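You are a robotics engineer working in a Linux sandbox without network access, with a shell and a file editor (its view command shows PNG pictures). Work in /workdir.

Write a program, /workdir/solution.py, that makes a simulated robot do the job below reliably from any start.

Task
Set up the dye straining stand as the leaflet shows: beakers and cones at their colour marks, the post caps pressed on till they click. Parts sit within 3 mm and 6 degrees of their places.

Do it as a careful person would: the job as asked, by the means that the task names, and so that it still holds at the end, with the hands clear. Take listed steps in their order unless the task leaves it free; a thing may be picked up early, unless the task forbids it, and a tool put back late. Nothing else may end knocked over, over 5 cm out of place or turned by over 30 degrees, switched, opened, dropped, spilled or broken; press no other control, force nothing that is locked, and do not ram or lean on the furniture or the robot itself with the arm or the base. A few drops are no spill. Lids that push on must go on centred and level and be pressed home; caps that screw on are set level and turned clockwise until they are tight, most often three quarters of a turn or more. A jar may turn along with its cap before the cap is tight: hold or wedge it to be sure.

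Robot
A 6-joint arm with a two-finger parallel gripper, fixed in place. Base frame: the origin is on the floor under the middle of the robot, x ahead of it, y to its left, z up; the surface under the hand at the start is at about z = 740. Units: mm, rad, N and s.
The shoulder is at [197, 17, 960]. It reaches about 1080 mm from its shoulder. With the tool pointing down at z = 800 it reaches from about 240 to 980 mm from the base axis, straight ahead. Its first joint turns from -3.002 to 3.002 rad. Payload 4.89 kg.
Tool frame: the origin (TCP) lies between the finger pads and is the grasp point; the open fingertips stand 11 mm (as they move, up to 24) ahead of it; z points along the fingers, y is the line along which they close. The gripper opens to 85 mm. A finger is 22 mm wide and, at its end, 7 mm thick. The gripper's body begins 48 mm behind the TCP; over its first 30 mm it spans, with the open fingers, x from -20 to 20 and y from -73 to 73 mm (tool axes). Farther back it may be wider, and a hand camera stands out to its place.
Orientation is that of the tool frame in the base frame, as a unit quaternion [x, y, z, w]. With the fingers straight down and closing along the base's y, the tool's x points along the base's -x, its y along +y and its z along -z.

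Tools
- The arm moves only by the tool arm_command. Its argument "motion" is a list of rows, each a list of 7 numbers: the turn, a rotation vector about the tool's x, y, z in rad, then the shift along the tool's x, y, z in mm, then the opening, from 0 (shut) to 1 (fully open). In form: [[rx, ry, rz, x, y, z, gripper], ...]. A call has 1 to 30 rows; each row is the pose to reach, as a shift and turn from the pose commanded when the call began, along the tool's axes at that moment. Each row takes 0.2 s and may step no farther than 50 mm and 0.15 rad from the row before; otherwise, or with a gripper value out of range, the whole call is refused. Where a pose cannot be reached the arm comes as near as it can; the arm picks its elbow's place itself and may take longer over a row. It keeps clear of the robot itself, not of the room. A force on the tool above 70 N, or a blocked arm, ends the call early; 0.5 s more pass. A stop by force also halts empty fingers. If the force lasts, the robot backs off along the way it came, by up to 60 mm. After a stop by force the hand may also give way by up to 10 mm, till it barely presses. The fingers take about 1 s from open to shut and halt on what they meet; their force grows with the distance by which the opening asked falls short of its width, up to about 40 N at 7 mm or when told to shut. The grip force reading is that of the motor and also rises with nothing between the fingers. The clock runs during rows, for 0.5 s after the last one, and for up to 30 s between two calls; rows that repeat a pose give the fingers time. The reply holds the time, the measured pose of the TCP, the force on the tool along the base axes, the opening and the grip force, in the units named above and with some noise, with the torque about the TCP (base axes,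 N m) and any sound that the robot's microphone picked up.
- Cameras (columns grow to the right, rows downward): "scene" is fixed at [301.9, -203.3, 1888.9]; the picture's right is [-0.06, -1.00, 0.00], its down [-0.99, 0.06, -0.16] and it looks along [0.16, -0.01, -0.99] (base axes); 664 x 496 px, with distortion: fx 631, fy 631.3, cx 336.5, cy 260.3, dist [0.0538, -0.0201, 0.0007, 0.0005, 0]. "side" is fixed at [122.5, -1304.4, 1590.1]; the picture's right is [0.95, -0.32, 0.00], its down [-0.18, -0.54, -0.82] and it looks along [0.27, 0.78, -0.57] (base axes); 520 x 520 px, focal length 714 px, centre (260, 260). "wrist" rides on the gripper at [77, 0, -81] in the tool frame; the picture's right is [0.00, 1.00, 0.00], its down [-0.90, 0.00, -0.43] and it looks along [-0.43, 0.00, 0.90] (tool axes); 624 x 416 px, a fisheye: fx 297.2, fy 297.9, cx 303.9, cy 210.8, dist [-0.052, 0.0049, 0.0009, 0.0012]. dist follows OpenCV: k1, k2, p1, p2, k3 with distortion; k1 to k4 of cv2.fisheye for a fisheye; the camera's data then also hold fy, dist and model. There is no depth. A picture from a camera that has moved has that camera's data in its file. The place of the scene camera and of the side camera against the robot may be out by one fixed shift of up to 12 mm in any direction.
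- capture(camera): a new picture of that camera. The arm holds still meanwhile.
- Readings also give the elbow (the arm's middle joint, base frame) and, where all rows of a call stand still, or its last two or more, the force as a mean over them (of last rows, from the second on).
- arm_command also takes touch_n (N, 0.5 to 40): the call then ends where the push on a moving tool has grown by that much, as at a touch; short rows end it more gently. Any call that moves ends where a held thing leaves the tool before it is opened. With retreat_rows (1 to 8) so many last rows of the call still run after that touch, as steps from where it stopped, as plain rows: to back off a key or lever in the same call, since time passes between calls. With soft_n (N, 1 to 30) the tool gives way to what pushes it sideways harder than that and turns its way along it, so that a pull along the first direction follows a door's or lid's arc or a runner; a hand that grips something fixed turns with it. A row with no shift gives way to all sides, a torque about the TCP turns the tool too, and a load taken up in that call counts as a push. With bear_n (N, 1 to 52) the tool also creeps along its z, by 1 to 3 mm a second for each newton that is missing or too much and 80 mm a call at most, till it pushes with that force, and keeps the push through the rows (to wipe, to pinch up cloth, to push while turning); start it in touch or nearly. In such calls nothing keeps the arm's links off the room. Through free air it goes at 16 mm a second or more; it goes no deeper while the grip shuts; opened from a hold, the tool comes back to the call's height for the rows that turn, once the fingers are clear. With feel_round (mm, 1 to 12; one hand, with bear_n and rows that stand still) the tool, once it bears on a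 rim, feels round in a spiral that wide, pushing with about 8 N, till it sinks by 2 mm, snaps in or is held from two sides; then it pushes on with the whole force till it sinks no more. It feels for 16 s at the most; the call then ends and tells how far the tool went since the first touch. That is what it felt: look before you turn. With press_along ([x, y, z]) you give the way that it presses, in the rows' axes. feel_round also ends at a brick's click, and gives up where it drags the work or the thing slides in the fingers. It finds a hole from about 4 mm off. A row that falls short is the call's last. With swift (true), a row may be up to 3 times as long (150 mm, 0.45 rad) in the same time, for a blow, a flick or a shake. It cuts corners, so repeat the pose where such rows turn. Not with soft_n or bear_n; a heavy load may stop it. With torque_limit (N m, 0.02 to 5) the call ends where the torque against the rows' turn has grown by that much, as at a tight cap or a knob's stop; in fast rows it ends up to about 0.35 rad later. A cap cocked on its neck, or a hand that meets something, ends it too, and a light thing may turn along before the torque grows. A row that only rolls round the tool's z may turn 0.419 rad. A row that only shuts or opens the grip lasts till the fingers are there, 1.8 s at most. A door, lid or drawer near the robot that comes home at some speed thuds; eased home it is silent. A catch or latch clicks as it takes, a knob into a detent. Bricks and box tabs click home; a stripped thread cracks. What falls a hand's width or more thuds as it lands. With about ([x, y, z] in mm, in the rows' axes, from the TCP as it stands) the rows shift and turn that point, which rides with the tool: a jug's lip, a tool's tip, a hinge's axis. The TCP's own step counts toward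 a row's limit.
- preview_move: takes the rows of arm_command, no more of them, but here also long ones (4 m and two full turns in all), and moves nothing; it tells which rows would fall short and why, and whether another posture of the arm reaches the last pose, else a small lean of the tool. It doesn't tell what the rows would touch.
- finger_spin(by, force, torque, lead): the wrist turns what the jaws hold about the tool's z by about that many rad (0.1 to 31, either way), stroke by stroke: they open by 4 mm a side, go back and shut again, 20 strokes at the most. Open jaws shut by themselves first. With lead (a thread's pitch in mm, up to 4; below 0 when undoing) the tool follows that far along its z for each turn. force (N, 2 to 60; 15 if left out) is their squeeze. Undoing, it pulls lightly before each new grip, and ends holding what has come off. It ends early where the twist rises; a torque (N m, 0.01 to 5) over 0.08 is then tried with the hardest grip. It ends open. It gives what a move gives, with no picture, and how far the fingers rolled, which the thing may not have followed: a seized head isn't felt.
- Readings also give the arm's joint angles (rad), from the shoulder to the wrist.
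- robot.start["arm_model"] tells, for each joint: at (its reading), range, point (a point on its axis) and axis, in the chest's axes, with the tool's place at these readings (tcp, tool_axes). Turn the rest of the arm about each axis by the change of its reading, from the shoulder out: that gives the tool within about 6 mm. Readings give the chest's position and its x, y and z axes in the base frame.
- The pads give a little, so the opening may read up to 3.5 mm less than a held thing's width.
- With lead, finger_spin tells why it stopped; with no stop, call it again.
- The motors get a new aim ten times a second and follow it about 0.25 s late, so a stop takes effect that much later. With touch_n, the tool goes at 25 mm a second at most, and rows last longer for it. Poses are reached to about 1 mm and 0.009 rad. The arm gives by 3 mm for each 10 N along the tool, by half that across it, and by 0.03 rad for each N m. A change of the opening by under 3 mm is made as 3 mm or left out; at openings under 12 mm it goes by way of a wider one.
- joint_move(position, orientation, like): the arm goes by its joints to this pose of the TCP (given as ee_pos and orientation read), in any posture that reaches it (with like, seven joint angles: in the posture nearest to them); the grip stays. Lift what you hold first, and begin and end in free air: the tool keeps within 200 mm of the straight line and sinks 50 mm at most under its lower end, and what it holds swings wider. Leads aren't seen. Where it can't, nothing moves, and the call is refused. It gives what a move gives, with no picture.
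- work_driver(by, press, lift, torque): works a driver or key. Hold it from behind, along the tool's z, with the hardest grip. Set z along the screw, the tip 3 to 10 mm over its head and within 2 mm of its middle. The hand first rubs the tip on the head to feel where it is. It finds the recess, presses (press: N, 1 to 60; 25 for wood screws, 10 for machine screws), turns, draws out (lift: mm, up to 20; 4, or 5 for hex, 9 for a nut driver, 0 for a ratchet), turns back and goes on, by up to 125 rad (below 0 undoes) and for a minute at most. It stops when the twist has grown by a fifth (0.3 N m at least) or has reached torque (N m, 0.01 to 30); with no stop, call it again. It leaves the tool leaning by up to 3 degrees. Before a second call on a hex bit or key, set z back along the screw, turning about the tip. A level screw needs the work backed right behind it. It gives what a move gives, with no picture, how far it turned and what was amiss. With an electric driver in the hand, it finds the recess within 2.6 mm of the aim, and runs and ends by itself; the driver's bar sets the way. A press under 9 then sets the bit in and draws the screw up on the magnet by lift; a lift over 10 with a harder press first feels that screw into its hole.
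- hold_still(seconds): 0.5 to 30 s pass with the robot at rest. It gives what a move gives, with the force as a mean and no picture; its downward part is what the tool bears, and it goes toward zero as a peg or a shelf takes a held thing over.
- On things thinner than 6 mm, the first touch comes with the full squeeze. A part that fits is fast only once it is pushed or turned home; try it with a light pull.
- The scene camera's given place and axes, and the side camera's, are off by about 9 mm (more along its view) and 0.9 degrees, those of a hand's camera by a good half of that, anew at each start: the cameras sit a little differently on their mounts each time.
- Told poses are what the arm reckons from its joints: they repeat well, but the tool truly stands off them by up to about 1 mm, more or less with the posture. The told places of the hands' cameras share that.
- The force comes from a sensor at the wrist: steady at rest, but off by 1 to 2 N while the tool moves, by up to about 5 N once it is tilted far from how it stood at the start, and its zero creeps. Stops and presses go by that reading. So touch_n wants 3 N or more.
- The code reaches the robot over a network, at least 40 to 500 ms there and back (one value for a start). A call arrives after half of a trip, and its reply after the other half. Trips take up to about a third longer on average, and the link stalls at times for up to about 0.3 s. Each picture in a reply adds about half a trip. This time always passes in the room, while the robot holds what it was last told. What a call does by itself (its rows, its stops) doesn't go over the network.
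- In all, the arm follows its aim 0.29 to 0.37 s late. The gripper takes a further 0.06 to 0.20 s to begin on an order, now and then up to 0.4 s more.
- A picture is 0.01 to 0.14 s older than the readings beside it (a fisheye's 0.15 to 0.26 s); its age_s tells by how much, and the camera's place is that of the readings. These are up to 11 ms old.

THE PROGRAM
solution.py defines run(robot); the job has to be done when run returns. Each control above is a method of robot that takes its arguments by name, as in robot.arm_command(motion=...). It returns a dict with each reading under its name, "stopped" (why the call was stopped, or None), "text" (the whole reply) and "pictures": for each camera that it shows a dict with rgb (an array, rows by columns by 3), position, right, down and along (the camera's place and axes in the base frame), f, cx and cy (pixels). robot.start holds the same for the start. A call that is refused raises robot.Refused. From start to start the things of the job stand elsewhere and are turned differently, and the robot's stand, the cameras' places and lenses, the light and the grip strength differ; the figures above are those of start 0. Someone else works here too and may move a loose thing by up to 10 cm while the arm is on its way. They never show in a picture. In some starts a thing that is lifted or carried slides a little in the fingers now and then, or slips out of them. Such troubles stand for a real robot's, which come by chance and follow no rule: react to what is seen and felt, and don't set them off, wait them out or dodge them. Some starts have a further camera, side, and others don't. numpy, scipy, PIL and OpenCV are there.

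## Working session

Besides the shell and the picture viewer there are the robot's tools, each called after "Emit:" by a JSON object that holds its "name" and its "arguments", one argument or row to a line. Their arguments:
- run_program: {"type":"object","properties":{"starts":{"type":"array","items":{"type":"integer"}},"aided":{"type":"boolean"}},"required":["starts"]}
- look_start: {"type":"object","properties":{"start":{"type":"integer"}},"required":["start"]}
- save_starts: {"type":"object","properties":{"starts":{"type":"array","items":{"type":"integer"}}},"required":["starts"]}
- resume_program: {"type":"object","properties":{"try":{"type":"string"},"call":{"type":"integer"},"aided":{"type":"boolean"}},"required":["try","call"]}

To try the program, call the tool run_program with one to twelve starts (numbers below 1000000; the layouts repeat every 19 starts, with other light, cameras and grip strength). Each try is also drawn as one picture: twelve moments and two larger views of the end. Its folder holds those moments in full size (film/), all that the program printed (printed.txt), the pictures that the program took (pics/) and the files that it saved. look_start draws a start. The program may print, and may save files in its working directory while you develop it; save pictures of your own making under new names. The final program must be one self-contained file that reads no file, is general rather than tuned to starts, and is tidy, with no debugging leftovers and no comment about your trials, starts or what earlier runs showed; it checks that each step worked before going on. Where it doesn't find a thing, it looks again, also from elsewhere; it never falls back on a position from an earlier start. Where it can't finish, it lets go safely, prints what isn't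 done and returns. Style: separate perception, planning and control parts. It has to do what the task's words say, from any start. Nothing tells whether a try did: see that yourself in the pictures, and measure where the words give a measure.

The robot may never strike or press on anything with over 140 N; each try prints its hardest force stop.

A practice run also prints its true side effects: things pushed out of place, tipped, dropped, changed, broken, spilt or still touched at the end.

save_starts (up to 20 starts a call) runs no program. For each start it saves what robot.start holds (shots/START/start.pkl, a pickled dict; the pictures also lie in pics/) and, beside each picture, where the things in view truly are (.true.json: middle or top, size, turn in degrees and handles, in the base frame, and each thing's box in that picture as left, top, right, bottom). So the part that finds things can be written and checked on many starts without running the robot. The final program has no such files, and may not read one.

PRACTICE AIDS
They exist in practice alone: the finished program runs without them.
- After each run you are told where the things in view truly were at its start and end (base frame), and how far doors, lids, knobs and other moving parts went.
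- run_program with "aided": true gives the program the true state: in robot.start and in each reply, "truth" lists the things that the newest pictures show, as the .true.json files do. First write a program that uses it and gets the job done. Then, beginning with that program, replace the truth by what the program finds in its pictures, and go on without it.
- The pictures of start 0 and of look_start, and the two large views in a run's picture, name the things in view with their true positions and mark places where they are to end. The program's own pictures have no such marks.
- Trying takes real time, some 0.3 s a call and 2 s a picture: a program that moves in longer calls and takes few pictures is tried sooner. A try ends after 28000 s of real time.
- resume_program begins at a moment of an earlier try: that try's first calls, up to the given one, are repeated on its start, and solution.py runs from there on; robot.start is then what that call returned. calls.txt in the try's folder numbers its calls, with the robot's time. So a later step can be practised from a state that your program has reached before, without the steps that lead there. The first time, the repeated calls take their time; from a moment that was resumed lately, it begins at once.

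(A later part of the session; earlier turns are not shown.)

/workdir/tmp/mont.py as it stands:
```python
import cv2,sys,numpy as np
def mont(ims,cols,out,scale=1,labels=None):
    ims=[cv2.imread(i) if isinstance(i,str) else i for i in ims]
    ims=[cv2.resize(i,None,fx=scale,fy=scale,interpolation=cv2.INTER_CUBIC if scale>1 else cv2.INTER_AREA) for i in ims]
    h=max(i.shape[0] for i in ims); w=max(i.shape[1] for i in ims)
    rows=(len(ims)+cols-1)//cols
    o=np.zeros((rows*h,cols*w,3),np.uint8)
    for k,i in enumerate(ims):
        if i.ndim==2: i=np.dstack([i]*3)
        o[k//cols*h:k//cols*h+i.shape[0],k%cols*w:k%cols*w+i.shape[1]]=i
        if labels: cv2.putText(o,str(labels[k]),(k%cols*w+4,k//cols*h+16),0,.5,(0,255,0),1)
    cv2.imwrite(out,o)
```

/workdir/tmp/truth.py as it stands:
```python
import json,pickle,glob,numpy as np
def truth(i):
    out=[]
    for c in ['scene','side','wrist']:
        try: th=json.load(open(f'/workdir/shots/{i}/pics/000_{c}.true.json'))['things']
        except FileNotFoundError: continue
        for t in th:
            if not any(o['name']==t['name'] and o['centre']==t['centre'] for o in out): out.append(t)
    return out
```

```bash
cd /workdir; cat src/i_job.py
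```

```text
# ======================================================================================
# Control: the job
# ======================================================================================

TABLE_HEIGHT = 740.0    # as the robot's description gives it, roughly
TRIES = 9               # for each step
PATIENCE = 3000.0       # s for the whole job


class Setback(Exception):
    """A step went wrong in a way that a fresh try may mend."""


class Job:
    """Works through the leaflet, looking before and after each step."""

    def __init__(self, robot):
        self.arm, self.kinematics = Arm(robot), Kinematics(robot.start)
        self.scene = self.planner = None
        self.stages = leaflet(COLOURS)
        self.held = None        # the part in the fingers, in the tool's frame
        self.held_view = None   # the last view in which it was measured
        self.origin = None      # the plan by which it was taken
        self.shunned = []       # tool poses at which a grip has failed

    @property
    def steps(self):
        return [step for stage in self.stages for step in stage]

    # Moving and looking

    def carried(self, tool):
        return [self.held.at(tool @ self.held.pose)] if self.held else []

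    def gripping(self):
        hold = HOLDS[self.held.shape]
        return -(5.8 if hold.soft else 3.5) < self.arm.opening - hold.width < 2.5

    def move(self, *targets, **options):
        """Moves the arm, and notices if the held part is lost on the way."""
        arrived = self.arm.move(*targets, **options)
        if self.held and not self.gripping():
            fallen, self.held = self.carried(self.arm.measured)[0], None
            self.scene.add_fallen(fallen)
            raise Setback(f"the {fallen.shape.name} slipped out of the fingers")
        return arrived

    def way_to(self, target):
        """A way for the tool. A part is not carried over the stand if the arm can take it round."""
        arm, planner = self.arm, self.planner
        if np.less(apart(arm.aim, target), (15, 12)).all():
            return [target]
        joints = arm.joints[self.kinematics.live]
        if self.held and (corners := planner.round_the_stand(arm.aim, target)):
            way = planner.route(arm.aim, joints, target, self.held, corners)
            if arm.could_follow(way):
                return way
        return planner.route(arm.aim, joints, target, self.held)

    def allowed(self, first, last):
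        return self.arm.could_follow(self.way_to(first) + [last])

    def travel(self, target):
        return self.move(*self.way_to(target), step=25 if self.held else 42)

    def look_from(self, place, height, yaw=0.0, pitch=5.0):
        """A view from above a place, or from as near to there as the arm reaches."""
        inward = unit((self.scene.base.middle - place) * (1, 1, 0))
        self.arm.grip = FULL_OPENING
        for k in range(8):
            target = pointing_down(*(place + 30 * k * inward)[:2], self.scene.level + height, yaw, pitch)
            target[2, 3] = max(target[2, 3], self.planner.safe_height(target, None))
            target = self.kinematics.eased(target)
            if self.kinematics.solve(target) is not None and self.allowed(target, target):
                self.travel(target)
                break
        return self.arm.look()

    def look_round(self, body):
        """Close views of a body from three sides."""
        return [self.look_from(body.middle, body.top - self.scene.level + 80, yaw) for yaw in (-100, 0, 100)]

    # Taking stock

    def find_stand(self):
        """Finds the base, and learns from several views of it how the camera sits on the hand."""
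        arm, level = self.arm, TABLE_HEIGHT + MAT_HEIGHT
        height = level + 320
        arm.grip = FULL_OPENING
        arm.move(shift(z=max(height - arm.aim[2, 3], 0)) @ arm.aim)
        for bearing, reach in product((-33, 0, -60, 30), (530, 680, 400)):
            arm.move(self.kinematics.eased(pointing_down(*apply(turn(Z, bearing), reach * X)[:2], height)))
            views = [arm.look()]
            base = find_base(views[0], level)
            if base:
                break
        else:
            raise Setback("the stand's base was not found")
        self.scene = Scene(base)
        self.planner = Planner(self.kinematics, self.scene, self.allowed)
        for yaw, pitch in ((0, -18), (0, 25), (80, 0), (-90, 0)):
            target = self.kinematics.eased(pointing_down(*base.middle[:2], self.scene.level + 190, yaw, pitch))
            if self.kinematics.solve(target) is not None:
                self.travel(target)
                views.append(arm.look())
        arm.mount, base = calibrate(base, views)
        colours = read_marks(base, views)
        self.stages = leaflet(colours)
        base = Body(make_base([CUES[colour] for colour in colours]), base.pose)
        arm.mount, base = calibrate(base, views)
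        self.scene = self.planner.scene = Scene(base)
        return views[0]

    def survey(self, overview=None):
        """Looks along the table till every part has been seen."""
        scene = self.scene
        for forward, sideways, yaw in ((-45, (-390, -195, 0, 195, 390), 0), (60, (480, 290, 90, -90, -290, -480), -25),
                                       (-130, (-480, -290, -90, 90, 290, 480), 25)):
            views = [self.look_from(scene.base.middle + (forward, y, 0), 260, yaw) for y in sideways]
            if scene.mat is None and overview:
                scene.find_mat([overview] + views)
            if not scene.add_parts(self.steps, views) or not scene.add_parts(self.steps, views, thorough=True):
                return

    def seek(self, name):
        """Looks for a loose part round about where it was. Tells whether it was found."""
        place, views = self.scene.bodies[name].middle, []
        for offset, yaw in (((0, 0, 0), 0), ((0, 90, 0), -50), ((0, -90, 0), 50), ((90, 0, 0), 0), ((-110, 0, 0), 0)):
            views.append(self.look_from(place + offset, 240, yaw))
            if self.scene.locate(name, views[-3:], thorough=len(views) > 1):
                return True
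        return False

    def study(self, name):
        """Measures a loose part closely from three sides. One that has gone is looked for all over the table."""
        scene = self.scene
        for _ in range(2):
            if scene.grades[name] == GUESSED and not self.seek(name):
                break
            if scene.study(name, self.look_round(scene.bodies[name])):
                return
            scene.grades[name] = GUESSED
        del scene.bodies[name]
        self.survey()

    def clear_doubts(self, shape):
        """Makes sure of the parts that have got away, and of the doubtful ones of that shape."""
        scene = self.scene
        if not scene.loose(shape):
            self.survey()
        for _ in range(2):
            for name in scene.loose():
                if scene.grades[name] == GUESSED or scene.bodies[name].shape is shape and scene.in_doubt(name):
                    self.study(name)

    # Picking up

    def choose(self, step):
        """A loose part for the step, a plan for it, and whether that leads straight to its seat. Or None."""
        scene = self.scene
        for name in sorted(scene.loose(step.shape), key=scene.urgency):
            if plan := self.planner.seating(name, scene.seat(step), self.shunned):
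                return name, plan, True
            if plan := self.planner.regrip(name, scene.seat(step), self.shunned):
                return name, plan, False
        return None

    def draw_clear(self, shape):
        """Draws a part that the fingers can't get round away from its neighbours, with a fingertip on top of it."""
        arm = self.arm
        for name in self.scene.loose(shape):
            self.scene.grades[name] = GUESSED
            if ends := self.planner.stroke(name):
                start, end = ends
                arm.set_grip(0)
                if self.travel(shift(z=40) @ start) and not arm.move(shift(z=-6) @ start, step=3, touch_n=3):
                    arm.bear(4, arm.rows_to([shift(z=arm.aim[2, 3] - end[2, 3]) @ end], step=2.5))
                arm.move(shift(z=40) @ arm.aim, step=8)
                return
        raise Setback(f"no {shape.name} was found that the hand can take")

    def approach(self, name, plan):
        """Stops above the part and measures it. Tells whether the plan still holds."""
        scene, body = self.scene, self.scene.bodies[name]
        self.arm.grip = FULL_OPENING
        if not self.travel(backed_off(plan.start @ plan.grip, body)):
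            self.shunned.append(plan.start @ plan.grip)
            raise Setback(f"the arm did not get to the {body.shape.name}")
        view = self.arm.look()
        scene.review(view, spared=name)
        if not scene.stayed(name, view) and not scene.locate(name, [view]):
            scene.grades[name] = GUESSED
        if scene.in_doubt(name):
            return False
        body = scene.bodies[name]
        start = like_pose(body, plan.start)
        distance, turning = apart(start, plan.start)
        plan.start, hand = start, Hand(plan.opening, HOLDS[body.shape].width)
        cost = self.planner.cost(start @ plan.grip, body, hand, scene.others(name))
        return distance < 12 and turning < 8 and cost < DEAREST

    def grasp(self, name, plan):
        arm, body = self.arm, self.scene.bodies[name]
        tool = plan.start @ plan.grip
        back = backed_off(tool, body)
        arm.grip = plan.opening
        arm.move(*[back] * 4)
        if arm.move(tool, step=5, touch_n=4) or apart(arm.aim, tool)[0] < 2.5:
            sunk = apply(inverse(tool), arm.measured[:3, 3])[2]
            arm.set_grip(HOLDS[body.shape].width - 8)
            self.held, self.held_view, self.origin = body.at(shift(z=-sunk) @ inverse(plan.grip)), None, plan
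            if self.gripping():
                del self.scene.bodies[name]
                self.watch_held()
                return
            self.held = None
            arm.set_grip(plan.opening)
        self.shunned.append(tool)
        self.scene.grades[name] = GUESSED
        arm.move(back, step=15)
        raise Setback(f"the fingers did not close on the {body.shape.name}")

    def lift(self):
        self.move(*self.planner.way_out(self.arm.aim, self.held), step=14)

    # Setting down

    def watch_held(self):
        """A view in which the held part has been measured anew."""
        view, hold = self.arm.look(), HOLDS[self.held.shape]
        squash = min(self.arm.opening / hold.width, 1) if hold.soft else 1
        sighting = fit_held(self.carried(view.tool)[0], view, self.scene.others(), squash, self.held_view)
        if sighting.support > 0.4:
            self.held = self.held.at(inverse(view.tool) @ sighting.body.pose)
        if sighting.support > 0.4 or not self.held_view:
            self.held_view = view
        return view

    def holding_at(self, at, rise=0.0):
        """The tool's pose that puts the held part at a pose, or that far above it."""
        return shift(z=rise) @ at @ inverse(self.held.pose)

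    def let_go(self, opening):
        """Opens the fingers and backs away. Returns the name of the part, which is loose again."""
        arm, body = self.arm, self.carried(self.arm.measured)[0]
        self.held = None
        arm.set_grip(opening)
        arm.move(backed_off(arm.aim, body), step=14)
        return self.scene.add(body, GUESSED)

    def set_down(self, goal, opening):
        """Sets the held part on the mat, softly."""
        self.lift()
        self.travel(self.holding_at(goal, 35))
        self.watch_held()
        if self.move(self.holding_at(goal, 30), self.holding_at(goal, 8), step=5, touch_n=5):
            self.move(self.holding_at(goal, -4), step=1, touch_n=3)
        return self.let_go(opening)

    def hover(self, step, goal, rise):
        """Takes the held part to that height over the mouth of its seat: up first, then across, then down."""
        target = self.holding_at(goal, step.entry + rise)
        climb = target[2, 3] - self.arm.aim[2, 3]
        corner = shift(z=climb) @ self.arm.aim if climb > 0 else shift(z=-climb) @ target
        if not self.move(corner, target, step=5, touch_n=6):
            raise Setback(f"the {step.name} could not be brought over its place")

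    def line_up(self, step, goal, views):
        """Brings the held part just above its seat, going by pictures of both. Returns the seat."""
        scene = self.scene
        for _ in range(4):
            views[1:] = [self.watch_held()]
            held = self.carried(views[-1].tool)
            scene.fit_stand(views, held)
            for name in step.holders:
                if name in scene.seated:
                    scene.fit_seated(name, views, held)
            goal = like_pose(Body(step.shape, scene.seat(step)), goal)
            self.hover(step, goal, 7)
            if np.less(apart(self.arm.aim, views[-1].tool), (1.5, 0.6)).all():
                break
        return goal

    def carry(self, step, goal):
        """Takes the held part to the stand and looks at both. A flat part is held aside, or it would hide the stand."""
        self.lift()
        target = self.holding_at(goal, step.entry + 45)
        if step.shape.flat:
            target = shift(*(60 * self.planner.front)) @ target
            target[2, 3] = self.planner.safe_height(target, self.held)
            target = self.kinematics.eased(target)
        if not self.travel(target):
            raise Setback(f"the {step.name} could not be carried to the stand")
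        view = self.watch_held()
        self.scene.review(view, self.carried(view.tool))
        self.scene.fit_stand([view], self.carried(view.tool))
        return view

    def insert(self, step, goal):
        """Lowers the held part into its seat, and tries a little to each side where it comes to rest too high."""
        views = [self.carry(step, goal)]
        goal = like_pose(Body(step.shape, self.scene.seat(step)), goal)
        if apart(self.arm.aim, self.holding_at(goal, step.entry + 45))[0] > 15:
            self.travel(self.holding_at(goal, step.entry + 45))
        self.hover(step, goal, 7)
        for miss in (0 * X, X, -X, Y, -Y, 2 * X, -2 * X):
            goal = self.line_up(step, goal, views)
            aim = goal @ pose(1.2 * miss)
            if self.move(self.holding_at(aim, step.entry + 3), step=4, touch_n=5):
                self.move(self.holding_at(aim, -3), step=1.5, touch_n=5)
            if self.settled(step, goal):
                return
            self.move(shift(z=step.entry + 7 - self.height_over(goal)) @ self.arm.aim, step=5)
        raise Setback(f"the {step.name} would not go into its place")

    def height_over(self, goal):
        return misfit(self.carried(self.arm.measured)[0], goal)[1]

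    def settled(self, step, goal):
        """Whether the held part is down in its seat, or a cap well on its pin. One that sticks is eased down."""
        self.watch_held()
        before = step.entry
        while 2 < self.height_over(goal) < before - 1:
            before = self.height_over(goal)
            self.arm.bear(9, [self.arm.aim] * 6, soft_n=2)
            self.watch_held()
        return self.height_over(goal) < (6 if step.shape is CAP else 3)

    def press_cap(self, step):
        """Presses a cap on with the shut fingertips, harder if need be, till it clicks."""
        arm = self.arm
        crown = apply(self.scene.seat(step), CAP.height * Z)
        tool = pointing_down(*crown + fingertip(0) * Z, heading(-arm.aim[:3, 0]))
        above = shift(z=25) @ tool
        arm.set_grip(0)
        self.travel(above)
        for force in (34, 42, 50):
            if not arm.move(shift(z=-4) @ tool, step=3, touch_n=4):
                arm.bear(force, [arm.aim] * 8)
            arm.move(above, step=6)
            if arm.clicked:
                return
        raise Setback(f"the {step.name} did not click")

    def verify(self, step, name):
        """Checks that the part is in its seat: a cap by its click, any other by sight."""
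        scene = self.scene
        if step.shape is CAP:
            self.press_cap(step)
        self.arm.set_grip(FULL_OPENING)
        for closely in (False, True):
            views = self.look_round(Body(step.shape, scene.seat(step))) if closely else [self.arm.look()]
            scene.fit_stand(views)
            if step.shape is CAP or scene.sits(name, step, views):
                scene.count_in(name, step, views)
                return
        raise Setback(f"the {step.name} does not sit in its place")

    # The whole job

    def out_of_time(self):
        return self.arm.reading["time"] > PATIENCE

    def attempt(self, step):
        self.arm.clicked = False
        for _ in range(8):
            if self.out_of_time():
                break
            self.clear_doubts(step.shape)
            if name := self.scene.lying_in(step):
                self.verify(step, name)
                return
            choice = self.choose(step)
            if choice is None:
                self.draw_clear(step.shape)
                continue
            name, plan, final = choice
            if self.approach(name, plan):
                self.grasp(name, plan)
                if final:
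                    self.insert(step, plan.goal)
                    self.verify(step, self.let_go(plan.opening))
                    return
                self.set_down(plan.goal, plan.opening)
        raise Setback(f"the {step.name} could not be taken the right way up")

    def put_back(self):
        """Frees the hand of a part that could not be seated."""
        while self.held:
            try:
                self.set_down(self.origin.start, self.origin.opening)
            except Setback as setback:
                print(f"Setback: {setback}.")

    def undone(self, steps):
        return [step for step in steps if self.scene is None or step.name not in self.scene.seated]

    def build(self):
        """Goes through the stages in their order. Within one, a step that has failed twice waits for the others."""
        failures = Counter()
        while steps := next(filter(None, map(self.undone, self.stages)), None):
            step = min(steps, key=lambda step: failures[step.name] // 2)
            if failures[step.name] == TRIES or self.out_of_time():
                return
            try:
                self.attempt(step)
            except Setback as setback:
                print(f"Setback: {setback}.")
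                failures[step.name] += 1
                self.put_back()
                self.inspect()
            else:
                if not self.undone(self.steps):
                    self.inspect()

    def inspect(self):
        """Looks the stand over. A part that has left its seat is struck off, to be looked for and fitted again."""
        scene, views = self.scene, []
        missed = [name for name in scene.seated if scene.bodies[name].shape is not CAP]
        for x, yaw in ((-90, 0), (90, 0), (-60, 60), (60, -60)):
            if missed:
                views.append(self.look_from(apply(scene.base.pose, (x, 0, 0)), 270, yaw))
            if missed and len(views) % 2 == 0:
                scene.fit_stand(views)
                missed = [name for name in missed if scene.has_left(name, views[-2:])]
        for name in missed:
            print(f"Setback: the {name} is no longer seen in its place.")
            del scene.seated[name]
            scene.add(scene.bodies.pop(name), GUESSED)

    def run(self):
        try:
            self.survey(self.find_stand())
            self.build()
        except (Setback, self.arm.robot.Refused) as trouble:
            print(f"Gave up: {trouble}.")
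            self.put_back()
        self.arm.move(shift(z=60) @ self.arm.aim)
        undone = ", ".join(step.name for step in self.undone(self.steps))
        print(f"Not done: {undone}." if undone else "The stand is set up.")


def run(robot):
    Job(robot).run()
```

```bash
cd /workdir; cat src/g_plan.py
```

```text
# ======================================================================================
# Planning
# ======================================================================================

FULL_OPENING = 85.0
STEEPEST = 58.0                 # degrees that the tool may lean
FLATTEST = 80.0                 # and that it may lean to tip over a part that stands on its head
LEAN_BACK = 0.17                # rad that the upper arm may lean back, into room that no camera shows
DEAREST, NO_WAY = 90.0, np.inf  # the highest cost of a plan worth trying, and that of one that can't be


@dataclass
class Hold:
    """How a shape is taken."""
    width: float            # between the pads
    height: float           # of the grip on the shape
    depth: float            # how far the tips reach past that
    steepest: float = 33    # the most that the tool may lean as it seats the part
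    soft: bool = False      # whether it gives in the grip
    spare: tuple = ()       # other heights of the same width, for a part that lies cramped


HOLDS = {PLATE: Hold(58, 6, 3.5), BRIDGE: Hold(58, 6, 3.5), POST: Hold(22, 86, 10, spare=(99, 60, 30)),
         SIEVE: Hold(56.2, 16.5, 4.5, spare=(12,)), CAP: Hold(22, 8.5, 5.5, steepest=15), PESTLE: Hold(17.6, 78, 9),
         **{shape: Hold(48, 44, 10, steepest=20, spare=(29, 14)) for shape in BEAKERS.values()},
         **{shape: Hold(56.2, 61, 5.5, soft=True, spare=(56,)) for shape in CONES.values()}}


@dataclass
class Plan:
    """A part's way from where it is to a goal, in one grip."""
    grip: np.ndarray      # the tool's pose on the part
    start: np.ndarray     # the part's pose now
    goal: np.ndarray      # its pose when it is let go
    opening: float        # of the fingers as they come and go
    cost: float


class Kinematics:
    """The arm's joints, as the robot describes them."""

    def __init__(self, start):
        model = {key: np.array(value, float) for key, value in start["arm_model"].items()}
        chest = pose(start["chest position"], np.array(start["chest axes"]).T)
        self.live = np.ptp(model["range"], axis=1) > 0
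        self.home, self.limits = model["at"][self.live], model["range"][self.live]
        self.points = apply(chest, model["point"][self.live])
        self.axes = unit(model["axis"][self.live]) @ chest[:3, :3].T
        self.tool = chest @ pose(model["tcp"], Rotation.from_matrix(model["tool_axes"].T).as_matrix())

    def chain(self, joints):
        """The joints' places and axes, and the tool's pose."""
        frame, points, axes = np.eye(4), [], []
        for point, axis, change in zip(self.points, self.axes, joints - self.home):
            points.append(apply(frame, point))
            axes.append(frame[:3, :3] @ axis)
            frame = frame @ nudged(np.eye(4), np.append(0 * Z, change * axis), point)
        return np.array(points), np.array(axes), frame @ self.tool

    def reach(self, target):
        """The joint angles for a pose in the arm's usual posture, or None."""
        joints = self.home.copy()
        joints[0] += np.radians(heading(target[:3, 3] - self.points[0]) - heading(self.tool[:3, 3] - self.points[0]))
        joints[5] += joints[0] - self.home[0] + np.radians(heading(self.tool[:3, 1]) - heading(target[:3, 1]))
        for _ in range(16):
            points, axes, tool = self.chain(joints)
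            error = np.append((target - tool)[:3, 3] / 300, rotation_vector(target @ inverse(tool)))
            if np.linalg.norm(error) < 2e-3:
                joints[5] = (joints[5] + np.pi) % (2 * np.pi) - np.pi
                return joints if (self.spare(joints)[:5] > 0).all() else None
            rates = np.vstack([np.cross(axes, tool[:3, 3] - points).T / 300, axes.T])
            change = rates.T @ np.linalg.solve(rates @ rates.T + 1e-3 * np.eye(6), error)
            joints += change / max(1, np.abs(change).max() / 0.5)
            joints[2] = max(joints[2], self.limits[2, 0])
        return None

    def spare(self, joints):
        return np.minimum(joints - self.limits[:, 0], self.limits[:, 1] - joints)

    def solve(self, target):
        """The joint angles for a pose, if they keep well within their limits."""
        joints = self.reach(target)
        easy = joints is not None and (self.spare(joints) > (0.1, 0.1, 0.06, 0.1, 0.1, 0.17)).all() and joints[2] > 0.25
        return joints if easy else None

    def eased(self, tool):
        """The pose with the wrist swung, and then moved, till the arm neither leans back nor is stretched out."""
        offset = (tool[:3, 3] - self.points[0]) * (1, 1, 0)
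        way = unit(offset) * (1 if np.linalg.norm(offset) < 650 else -1)
        for k in range(36):
            step = np.append(12 * max(k - 12, 0) * way, np.radians(2.5 * min(k, 12)) * np.cross(Z, way))
            at = nudged(tool, step, tool[:3, 3])
            joints = self.reach(at)
            if joints is not None and joints[1] > -LEAN_BACK and joints[2] > 0.25:
                return at
        return tool

    def upper_arm_end(self, joints):
        """Where the upper arm, which stands to the left of the forearm, meets the elbow's axis."""
        points, axes, _ = self.chain(joints)
        return points[2] - axes[2] * (axes[2] @ (points[2] - points[1]))

    def links(self, joints):
        """Points along the forearm and the wrist."""
        points = self.chain(joints)[0][2:]
        return np.linspace(points[:-1], points[1:], 6).reshape(-1, 3)


class Hand:
    """The room that the hand takes at some openings."""

    def __init__(self, *openings):
        boxes = HAND_BODY + [box for opening in openings for box in finger_boxes(opening)]
        self.middles, self.halves = (np.array(part, np.float32) for part in zip(*boxes))
        self.outline = (self.middles[:, None] + self.halves[:, None] * BOX_OUTLINE).reshape(-1, 3)

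    def gap(self, tool, points):
        """The least distance to the points, if it is under 25 mm."""
        points = apply(inverse(tool), points).astype(np.float32)
        least = 25.0
        for middle, half in zip(self.middles, self.halves):
            close = points[np.abs(points[:, 2] - middle[2]) < half[2] + least]
            if len(close):
                least = min(least, box_distance(close, middle, half).min())
        return least


WHOLE_HAND = Hand(20, FULL_OPENING)


def pointing_down(x, y, z, yaw=0.0, pitch=0.0):
    return shift(x, y, z) @ turn(Z, yaw) @ turn(Y, 180 + pitch)


def lean(tool):
    """How far the fingers point off straight down, for one pose or many."""
    return np.degrees(np.arccos(np.clip(-tool[..., 2, 2], -1, 1)))


def backed_off(tool, body):
    """The pose back along the tool's axis where the fingers are well above the body."""
    tip = apply(tool, fingertip(20) * Z)[2]
    return tool @ shift(z=-max(body.top + 28 - tip, 55) / max(-tool[2, 2], 0.75))


def spun_poses(body):
    """The poses in which the body looks the same; for a round one, 24 with some y axes level."""
    at, count = body.pose, body.shape.symmetry or 24
    if not body.shape.symmetry:
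        slope = at[2, :2] if 3 < angle(body.axis, Z) < 177 else at[0, :2]
        at = at @ turn(Z, heading(slope))
    return [at @ turn(Z, 360 * k / count) for k in range(count)]


class Planner:
    """Chooses grips and ways that the arm can reach and that keep the hand off everything else."""

    def __init__(self, kinematics, scene, allowed):
        """Allowed asks the robot whether a pose keeps the arm clear of its own body."""
        self.kinematics, self.scene, self.allowed = kinematics, scene, allowed
        self.arm_costs = {}     # by rounded tool pose, for the part at hand

    @property
    def left_limit(self):
        """How far to the left the upper arm may swing: little past its shoulder, or past the mat's end."""
        return max(160.0, (self.scene.mat or self.scene.base).skin[:, 1].max() + 90)

    def off_ground(self, tools, hand):
        """At which of the poses the hand keeps above the mat and the table."""
        points = hand.outline @ tools[:, :3, :3].transpose(0, 2, 1) + tools[:, None, :3, 3]
        return (points[..., 2] - self.scene.ground(points, margin=4)).min(axis=1) > 1.2

    def leaflet_cost(self, points, radius=0.0):
        """The leaflet leans back behind the mat, and the arm had better stay in front of it."""
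        if self.scene.mat is None:
            return 0.0
        along, behind = self.scene.behind_mat(points)
        height = points[:, 2] - self.scene.table
        depth = (behind + radius - 0.4 * height) * (along < LEAFLET_HALF) * (height < 260 + radius)
        return 0.03 * np.max(depth, initial=0) ** 2

    def cost(self, tool, body, hand, others, bound=NO_WAY):
        """What speaks against the hand coming to this pose on the body and leaving it again."""
        cost = 0.25 * lean(tool) + self.leaflet_cost(apply(tool, hand.outline))
        key = (*np.round(tool[:3, 3] / 6), *np.round(20 * tool[:3, 1:3]).ravel())
        if cost + self.arm_costs.get(key, 0) >= bound:
            return NO_WAY
        near = [other for other in others if other.near(tool[:3, 3], 190)]
        points = np.concatenate([other.skin for other in near] + [np.zeros((1, 3))])
        back = backed_off(tool, body)
        gap = hand.gap(shift(z=9) @ tool, points)
        cost += 0.25 * max(0.0, 11 - gap) ** 2
        if cost >= bound or gap < 1.5 or hand.gap(tool, points) < 1.0 or hand.gap(tool, body.skin) < -1.5:
            return NO_WAY
        if lean(tool) > 5 and min(hand.gap(between(tool, back, share), points) for share in (0.3, 0.6, 1)) < 3:
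            return NO_WAY
        if key not in self.arm_costs:
            self.arm_costs[key] = self.arm_cost(tool, back, others)
        return cost + self.arm_costs[key]

    def arm_cost(self, tool, back, others):
        """What speaks against the arm's postures at a pose, backed off from it and lifted from it."""
        postures = []
        for at in (tool, back, shift(z=65) @ tool):
            postures.append(self.kinematics.solve(at))
            if postures[-1] is None:
                return NO_WAY
        links = self.kinematics.links(postures[0])
        room = min([links[:, 2].min() - self.scene.level] + [other.distance(links).min() for other in others])
        _, shoulders, elbows, _, _, rolls = np.array(postures).T
        if room < 72 or np.ptp(rolls) > 1:
            return NO_WAY
        cost = 0.3 * abs(rolls[0]) + 12 * max(0.0, 0.6 - elbows.min()) + self.leaflet_cost(links, 60)
        cost += 300 * max(0.0, -LEAN_BACK - shoulders.min())
        cost += 2 * max(0.0, max(self.kinematics.upper_arm_end(joints)[1] for joints in postures) - self.left_limit)
        return cost if cost > DEAREST or elbows.max() < 2.4 or self.allowed(back, tool @ shift(z=6)) else NO_WAY

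    @staticmethod
    def grips(body):
        """The tool's poses on a part, each with the fingers' opening and a price for departing from the plain grip."""
        shape, hold, out = body.shape, HOLDS[body.shape], []
        tilts = np.arange(-30, 31, 6) if shape.flat else np.arange(-174, 181, 6)
        eases = np.arange(0, hold.depth + 0.6, 1.5)[:5]
        heights = (hold.height, *(hold.spare if angle(body.axis, Z) > 30 else ()))
        for tilt, ease, along, height in product(tilts, eases, (0, 37, -37) if shape.flat else (0,), heights):
            for side in (0, 2, -2, 4, -4, 6, -6) if abs(np.sin(np.radians(tilt))) > 0.4 else (0,):
                tip = hold.depth - ease - fingertip(hold.width)
                grip = shift(along, 0, height) @ turn(Y, 180 + tilt) @ shift(side, 0, tip)
                price = 1.5 * ease + 0.3 * abs(side) + 0.12 * abs(along) + 0.15 * abs(height - hold.height)
                out += [(price + 2 * (7 - gap), grip, hold.width + 2 * gap) for gap in (7, 3.5)]
        return out

    def transfer(self, body, others, goals, steepest=(STEEPEST, STEEPEST), shunned=()):
        """The best plan that takes a part to one of the goal poses, or None.

        Steepest limits the tool's lean at both ends. Shunned tool poses have failed before.
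        """
        ends = np.array(spun_poses(body)), np.array(goals).reshape(-1, 4, 4)

        def usable(poses, grip, hand, limit):
            tools = poses @ grip
            keep = (lean(tools) <= limit) & (np.abs(tools[:, 2, 1]) < 0.36)
            return poses[keep][self.off_ground(tools[keep], hand)]

        def best_of(poses, grip, hand, bound):
            best = (bound, None)
            for at in poses:
                tool = at @ grip
                doubt = 8.0 * sum(np.less(apart(tool, failed), (25, 25)).all() for failed in shunned)
                cost = doubt + self.cost(tool, body.at(at), hand, others, best[0] - doubt)
                best = (cost, at) if cost < best[0] else best
            return best

        options = [(price, *(lean(poses @ grip).min(initial=180) for poses in ends), grip, opening)
                   for price, grip, opening in self.grips(body)]
        hands = {opening: Hand(opening, HOLDS[body.shape].width) for opening in {option[4] for option in options}}
        best, plan = DEAREST, None
        for price, first, second, grip, opening in sorted(options, key=lambda o: o[0] + 0.25 * (o[1] + o[2])):
            if price + 0.25 * (first + second) >= best - 1.5:
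                break
            if first > steepest[0] or second > steepest[1]:
                continue
            hand = hands[opening]
            firsts, seconds = (usable(poses, grip, hand, limit) for poses, limit in zip(ends, steepest))
            if len(firsts) and len(seconds):
                taking, start = best_of(firsts, grip, hand, best - price - 0.25 * second)
                if start is not None:
                    leaving, goal = best_of(seconds, grip, hand, best - price - taking)
                    if goal is not None:
                        best = price + taking + leaving
                        plan = Plan(grip, start, goal, opening, best)
        return plan

    def free_spots(self, others):
        """Places on the mat with room around them, the best first."""
        frame = (self.scene.mat or self.scene.base).pose
        grid = np.array([(x, y, 0) for x in range(-380, 381, 20) for y in range(-100, 101, 20)], float)
        spots = apply(frame, grid) * (1, 1, 0) + self.scene.level * Z
        room = np.min([other.distance(spots + rise * Z) for other in others for rise in (10, 50)], axis=0)
        reach = np.linalg.norm(spots[:, :2] - self.kinematics.points[0, :2], axis=1)
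        merit = np.minimum(room, 120) - 0.3 * np.abs(reach - 480) - 0.2 * np.abs(grid[:, 1])
        chosen = []
        for k in np.argsort(-merit):
            if room[k] > 45 and all(np.linalg.norm(spots[k] - spot) > 70 for spot in chosen):
                chosen.append(spots[k])
        return chosen[:5]

    def placings(self, shape, tilt, spot, others):
        """The poses in which a part could rest at a spot, on the mat and clear of the others."""
        poses = resting(shape, tilt, 12, (0, 180)) if tilt else resting(shape, 0, 24)
        bodies = [Body(shape, pose(spot) @ at) for at in poses]
        return [body.pose for body in bodies
                if self.scene.gap(body, others) > 12 and self.scene.ground(body.skin).min() == self.scene.level]

    def seating(self, name, seat, shunned):
        """A plan that takes a part straight to its seat."""
        body, self.arm_costs = self.scene.bodies[name], {}
        limits = (STEEPEST, HOLDS[body.shape].steepest)
        return self.transfer(body, self.scene.others(name), spun_poses(body.at(seat)), limits, shunned)

    def regrip(self, name, seat, shunned):
        """A plan that sets a part down where it can be taken better.

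        That is upright, or else on its side and turned so that it can be raised from there.
        """
        body, others = self.scene.bodies[name], self.scene.others(name)
        shape, spots = body.shape, self.free_spots(others)

        def uprights(spot):
            return [] if shape.hanging else self.placings(shape, 0, spot, others)

        def best_lying(spot):
            ends = [(at, STEEPEST) for at in uprights(spot)[:1]] + [(seat, HOLDS[shape].steepest)] * bool(shape.hanging)
            lying = self.placings(shape, shape.lying, spot, others)
            plans = [self.transfer(body.at(at), others, lying, (limit, STEEPEST)) for at, limit in ends]
            return [at for plan in plans if plan and plan.cost < 60 for at in spun_poses(body.at(plan.goal))]

        def any_lying(spot):
            return self.placings(shape, shape.lying, spot, others)

        ways = [(uprights, STEEPEST), (best_lying, STEEPEST), (any_lying, STEEPEST), (any_lying, FLATTEST)]
        for (goals, limit), spot in product(ways[:1] if shape.flat else ways, spots):
            if plan := self.transfer(body, others, goals(spot), (STEEPEST, limit), shunned):
                return plan
        return None

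    def stroke(self, name):
        """The tool's poses at both ends of a stroke with which the shut fingertips draw a low part into the open."""
        scene, body, others = self.scene, self.scene.bodies[name], self.scene.others(name)
        if angle(body.axis, Z) < 30 and body.shape.height > 25:
            return None
        crest = body.skin[body.skin[:, 2] > body.top - 2]
        touch = crest[np.linalg.norm(crest - body.middle, axis=1).argmin()] + fingertip(0) * Z
        towards = unit((self.free_spots(others) + [scene.base.middle])[0] - body.middle)

        def merit(way):
            gaps = [min(scene.gap(body.at(pose(share * way) @ body.pose), others), 20) for share in (0.3, 1)]
            return sum(gaps) + 0.15 * way @ towards

        way, hand = max(28 * circle(24), key=merit), Hand(0)
        strokes = [[pointing_down(*at, yaw) for at in (touch, touch + way)] for yaw in range(-180, 180, 15)]
        costs = [sum(self.cost(shift(z=2) @ tool, body, hand, others) for tool in ends) for ends in strokes]
        return strokes[np.argmin(costs)] if min(costs) < 2 * DEAREST else None

    def way_out(self, tool, held):
        """Poses that lift a part in the fingers. One that lies under something is first drawn aside."""
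        others = [other for other in self.scene.others() if other.near(tool[:3, 3], 190 + held.shape.radius)]
        points = np.concatenate([other.skin for other in others] + [np.zeros((1, 3))])
        hand = Hand(HOLDS[held.shape].width)

        def room(aside):
            offsets = np.vstack([np.linspace(0.2 * aside, aside, 5) + 4 * Z, aside + np.outer(range(8, 61, 4), Z)])
            tools = [pose(offset) @ tool for offset in offsets]
            return min(min(self.scene.gap(held.at(at @ held.pose), others), hand.gap(at, points)) for at in tools)

        if room(0 * Z) > -1.2:
            return [shift(z=60) @ tool]
        asides = [0 * Z] + [distance * way for distance in (12, 25, 40, 60, 80) for way in circle(16)]
        aside = max(asides, key=lambda aside: min(room(aside), 4) - 0.03 * np.linalg.norm(aside))
        return [pose(offset) @ tool for offset in (4 * Z, aside + 4 * Z, aside + 60 * Z)]

    @property
    def front(self):
        """The level direction across the stand that points to the robot's side of it."""
        across = unit(self.scene.base.pose[:3, 1] * (1, 1, 0))
        return across * np.sign(across @ (self.kinematics.points[0] - self.scene.base.middle))

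    def round_the_stand(self, start, target):
        """The corners of a way that passes in front of the stand, if the straight way runs far over it."""
        frame = self.scene.base.pose
        ends = apply(inverse(frame), [start[:3, 3], target[:3, 3]]) * (1, 1, 0)
        over = (np.abs(np.linspace(*ends, 50)[:, :2]) < BASE_HALF).all(axis=1)
        if over.mean() * np.linalg.norm(ends[1] - ends[0]) < 100:
            return []
        front = np.sign(self.front @ frame[:3, 1])
        end, lane = BASE_HALF + 45

        def to_lane(along, across, _):
            if front * across > lane - 15:
                return []
            if abs(along) < end and front * across > -BASE_HALF[1]:
                return [(along, front * lane, 0)]
            beside = np.sign(along) * end
            return [(beside, across, 0)] * int(abs(along) < end) + [(beside, front * lane, 0)]

        return [apply(frame, corner)[:2] for corner in to_lane(*ends[0]) + to_lane(*ends[1])[::-1]]

    def safe_height(self, tool, held):
        """The tool's height at which the hand and what it holds pass over everything near.

        A part is carried low, where a fall does least harm. Loose things get a wide berth, as they may be moved.
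        """
        scene, low = self.scene, held and lean(tool) < 25
        outline = np.concatenate([WHOLE_HAND.outline] + ([held.skin[::7]] if held else [])) @ tool[:3, :3].T
        floors, loose = np.full(len(outline), scene.level + (25 if low else 60)), scene.loose()
        for name, body in scene.bodies.items():
            if body.near(np.append(tool[:2, 3], body.middle[2]), 190 + (held.shape.radius if held else 0)):
                below = [(outline + tool[:3, 3]) * (1, 1, 0) + z * Z for z in (body.middle[2], body.top - 3)]
                over = body.distance(below).min(axis=0) < (135 if name in loose else 45) if low else slice(None)
                floors[over] = np.maximum(floors[over], body.top)
        return (floors - outline[:, 2]).max() + (32 if held else 22)

    def route(self, start, joints, target, held=None, corners=()):
        """Poses that lead up, across at a safe height and down to the target."""
        goal = self.kinematics.solve(target)
        turning = apart(start, target)[1] if goal is None else np.degrees(np.abs(goal - joints).max())
        track = np.array([start[:2, 3], *corners, target[:2, 3]])
        gone = np.append(0, np.cumsum(np.linalg.norm(np.diff(track, axis=0), axis=1) + 1e-6))
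        count = int(max(gone[-1] / 40, turning / 15)) + 1
        way = []
        for share in np.linspace(0, 1, count + 1):
            at = between(start, target, share)
            if goal is not None and 0 < share < 1:
                at[:3, :3] = self.kinematics.chain(joints + share * (goal - joints))[2][:3, :3]
            at[:2, 3] = [np.interp(share * gone[-1], gone, values) for values in track.T]
            at[2, 3] = self.safe_height(at, held)
            at[2, 3] = self.safe_height(self.kinematics.eased(at), held)
            way.append(at)
        heights = np.maximum([at[2, 3] for at in way], min(start[2, 3], target[2, 3]))
        for k, at in enumerate(way):
            at[2, 3] = max(heights - 50 * np.maximum(np.abs(np.arange(count + 1) - k) - 0.75, 0))
        way[0][2, 3], way[-1][2, 3] = max(way[0][2, 3], start[2, 3]), max(way[-1][2, 3], target[2, 3])
        return [self.kinematics.eased(at) for at in way] + [target]
```

```bash
cd /workdir; cat tmp/lib.py; cat tmp/t30.py; cat resume.txt; cat drops.off; tail -40 runs/022_start94/dev.txt | cut -c1-220
```

```text
import sys,pickle,time,glob
sys.path.insert(0,'/workdir/tmp')
src=''.join(open(f).read() for f in sorted(glob.glob('/workdir/src/*.py')))
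open('/workdir/tmp/sol.py','w').write(src)
from sol import *
import sol
from mont import mont
from truth import truth
np.set_printoptions(precision=2,suppress=True,linewidth=170)
def draw(view,bodies,others=(),zoom=1,crop=None,reach=2):
    im=cv2.resize(view.rgb[:,:,::-1],None,fx=zoom,fy=zoom,interpolation=cv2.INTER_CUBIC)
    for b in bodies:
        t=Trace(b,view,[o for o in others if o is not b])
        if len(t.place)<4: continue
        place,across,scale,off,w=t.match(b.pose,reach)
        for p,o,ww in zip(view.project(place),off,w):
            good=ww/(1+o**4)>.4
            cv2.circle(im,tuple(np.round(((p+.5)*zoom-.5)*8).astype(int)),5,(0,255,0) if good else (0,0,255),-1,cv2.LINE_AA,3)
    if crop is not None:
        c=view.project(crop[0])*zoom; r=int(crop[1]*zoom)
        im=cv2.getRectSubPix(im,(2*r,2*r),tuple(map(float,c)))
    return im
SHAPES={s.name:s for s in [RACK,make_base([CUES[c] for c in COLOURS]),POST,PLATE,BRIDGE,SIEVE,CAP,PESTLE,*BEAKERS.values(),*CONES.values()]}
def rdir(r): return sorted(glob.glob(f'/workdir/runs/*{r}'))[-1]
def load(r,k):
    d=pickle.load(open(f'{rdir(r)}/v/{k:03d}.pkl','rb'))
    cam=d['tool']@NOMINAL_MOUNT
    v=View(dict(position=cam[:3,3],right=cam[:3,0],down=cam[:3,1],along=cam[:3,2],f=d['focal'][0],fy=d['focal'][1],cx=d['centre'][0],cy=d['centre'][1],dist=d['bend'],model='fisheye',rgb=cv2.imdecode(d['rgb'],1)),d['mount'],d['opening'])
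    B={n:Body(SHAPES[s],p) for n,(s,p) in d['bodies'].items()}
    H=Body(SHAPES[d['held'][0]],v.tool@d['held'][1]) if d['held'] else None
    v.mat=Body(MAT,d['mat']) if d['mat'] is not None else None
    return v,B,H
def scene_of(v,B):
    sc=Scene(B['base']); sc.bodies=dict(B); sc.grades={n:SEEN for n in B}; sc.mat=v.mat
    steps={s.name:s for st in leaflet(COLOURS) for s in st}
    sc.seated={n:steps[n] for n in B if n in steps}
    return sc
def state(r,call):
    d=pickle.load(open(f'{rdir(r)}/state{call}.pkl','rb'))
    B={n:Body(SHAPES[s],p) for n,(s,p) in d['bodies'].items()}
    sc=Scene(B['base']); sc.bodies=B; sc.mat=Body(MAT,d['mat']); sc.level=d['level']; sc.table=sc.level-MAT_HEIGHT
    steps={s.name:s for st in leaflet(COLOURS) for s in st}
    sc.seated={n:steps[n] for n in d['seated']}; sc.grades={n:SEEN for n in B}
    kin=Kinematics(d['model'])
    return sc,Planner(kin,sc,lambda a,b:True),steps,d
def P(at): return '(%.1f %.1f %.1f | yaw %.1f tilt %.1f)'%(*at[:3,3],heading(at[:3,0]),angle(at[:3,2],Z))
from lib import *
def show(tag,p,t):
    print('  ',tag,'%.1fs'%(time.time()-t),p and ('cost %.0f lean %.0f/%.0f grip z %.0f open %.0f -> %s'%(p.cost,lean(p.start@p.grip),lean(p.goal@p.grip),apply(p.grip,fingertip(p.opening-10)*Z)[2],p.opening,P(p.goal))),flush=True)
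def chain(sc,pl,step,body):
    for n in sc.loose(step.shape): del sc.bodies[n]
    n=sc.add(body,STUDIED); seat=sc.base.pose@step.seat; print(step.name,P(body.pose))
    for k in range(4):
        t=time.time(); p=pl.seating(n,seat,[]); show('seat',p,t)
        if p: break
        t=time.time(); p=pl.regrip(n,seat,[]); show('regrip',p,t)
        if not p: break
        sc.bodies[n]=sc.at_rest(sc.bodies[n].at(p.goal),p.goal[:3,3]+1e4*Z)
sc,pl,steps,d=state('015_start5',945)
st=steps['sieve for the teal cone']
v=[load('015_start5',k) for k in (216,217,218)]
s=sc.search(SIEVE,[x[0] for x in v],sc.others('loose sieve 0'),sc.bodies['loose sieve 0'].middle)
chain(sc,pl,st,s.body)
for xy in ((420,-350),(480,-520),(400,-150)):
    chain(sc,pl,st,Body(SIEVE,shift(*xy,sc.level)@resting(SIEVE,180,1)[0]))
sc,pl,steps,d=state('015_start5',795)
for xy in ((420,-350),(400,-150)):
    chain(sc,pl,steps['yellow cone'],Body(CONES['yellow'],shift(*xy,sc.level)@resting(CONES['yellow'],180,1)[0]))
sc,pl,steps,d=state('015_start5',459)
for xy in ((420,-350),(560,80)):
    chain(sc,pl,steps['yellow beaker'],Body(BEAKERS['yellow'],shift(*xy,sc.level)@resting(BEAKERS['yellow'],180,1)[0]))
/workdir/runs/018_start56/state203.pkl
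{'post':.15,'beaker':.3,'cone':.2,'pestle':.2,'plate':.1,'bridge':.1,'sieve':.3,'cap':.3,'flip sieve':.2,'flip cone':.15}
    misfit [0.49 0.07 0.15]
    seated yellow cone [0.46 0.01 0.01] rel [ 0.46  0.5  -0.03]
    seated yellow cone [0.05 0.   0.  ] rel [ 0.46  0.54 -0.03]
STEP pink cone t=608 real=1227 call=297
    misfit [234.76 -71.61   0.19]
  plan loose pink cone 0 final (644.3 -419.9 754.3 | yaw -45.0 tilt 0.0) lean 0/0 yaw -45/-45 open 70
   look 89 t=612 aim-view [ 0.34 -0.07 -0.46] 0.27
  locate loose pink cone 0 True (644.1 -419.7 754.3 | yaw -0.7 tilt 0.0) moved [-0.13  0.14  0.04] sup 0.76
   send 12 {'touch_n': 4} ok short [-0.39 -0.42  0.18] F [ 0.4 -0.4  0.1] op 70.4 
   look 90 t=621 aim-view [-0.53  0.27 -0.42] 0.44
    held sup 0.55 n 160 d [ 0.75 -0.22  0.  ] rot [ 0.1  -0.    0.02] FRESH
    TRUE pink filter cone in tool [-1.07 -0.68 40.97] err [ 1.82  0.46 -0.4 ] tilt 0 est 0.2
  grasped op 53.6 of 56.2 gf 18.7
INDUCED drop at [ 570.38 -404.08  937.48] False
SETBACK the pink cone slipped out of the fingers
   look 91 t=630 aim-view [ 0.54 -0.34  1.37] 0.39
   look 92 t=634 aim-view [ 0.63  0.23 -0.01] 0.33
    stand True [-0.37  0.04  0.02] 0.02
  inspect [('well plate', np.float64(0.9), 193), ('first post', np.float64(0.27), 4), ('second post', np.float64(0.73), 20), ('yellow beaker', np.float64(0.71), 42), ('pink beaker', np.float64(0.59), 104), ('teal beaker'
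STEP pink cone t=634 real=1279 call=312
   look 93 t=637 aim-view [-0.35 -0.6   0.54] 0.30
  locate loose pink cone 0 True (600.8 -434.2 751.7 | yaw 108.0 tilt 65.0) moved [ 20.93  -1.12 -16.58] sup 0.65
   look 94 t=644 aim-view [-0.45  0.66 -0.71] 0.07
   look 95 t=649 aim-view [ 0.08 -0.61  0.53] 0.12
   look 96 t=655 aim-view [0.15 0.4  0.21] 0.13
  study loose pink cone 0 True (600.2 -434.4 752.0 | yaw 70.1 tilt 65.0) moved [-0.3  -0.15  0.21] sup 0.63 TRUE pink filter cone err [-0.48  0.29 -1.47] tilt 65
    misfit [215.   -93.98  64.95]
  STROKE loose pink cone 0 ('(586.9 -388.7 829.0 | yaw 90.0 tilt 180.0)', array([-25.87,  10.72,   0.  ]))
   send 16 {'touch_n': 3} NOT short [-0.14 -0.35 -7.24] F [0.2 0.4 0.2] op 0.0 stopped in row 16: TOUCH
   send 12 {'bear_n': 4} ok short [ 0.29 -0.13  2.1 ] F [0.8 0.1 3.4] op 0.0 
   look 97 t=840 aim-view [-0.25  0.94 -1.18] 0.38
  locate loose pink cone 0 True (598.4 -442.6 751.9 | yaw 75.1 tilt 65.0) moved [-5.14 -9.44 -0.06] sup 0.66
   look 98 t=845 aim-view [-0.24  0.16  0.25] 0.46
   look 99 t=850 aim-view [-0.28 -0.75 -0.29] 0.34
   look 100 t=856 aim-view [ 1.15  0.28 -0.07] 0.19
  study loose pink cone 0 True (598.2 -442.4 752.0 | yaw 78.2 tilt 65.0) moved [-0.16  0.24  0.07] sup 0.62 TRUE pink filter cone err [-0.78  1.09 -1.45] tilt 65
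    misfit [224.42 -94.    64.97]
  STROKE loose pink cone 0 ('(584.0 -396.2 828.4 | yaw 90.0 tilt 180.0)', array([-17.05,  22.21,   0.  ]))
TRUTH [('stand base', [749.0, 782.0]), ('well plate', [771.0, 783.0]), ('bridge', [866.0, 878.0]), ('square post', [755.0, 889.0]), ('square post', [755.0, 889.0]), ('yellow beaker', [771.0, 829.0]), ('yellow filter cone
END real=2930 20:45:42
```

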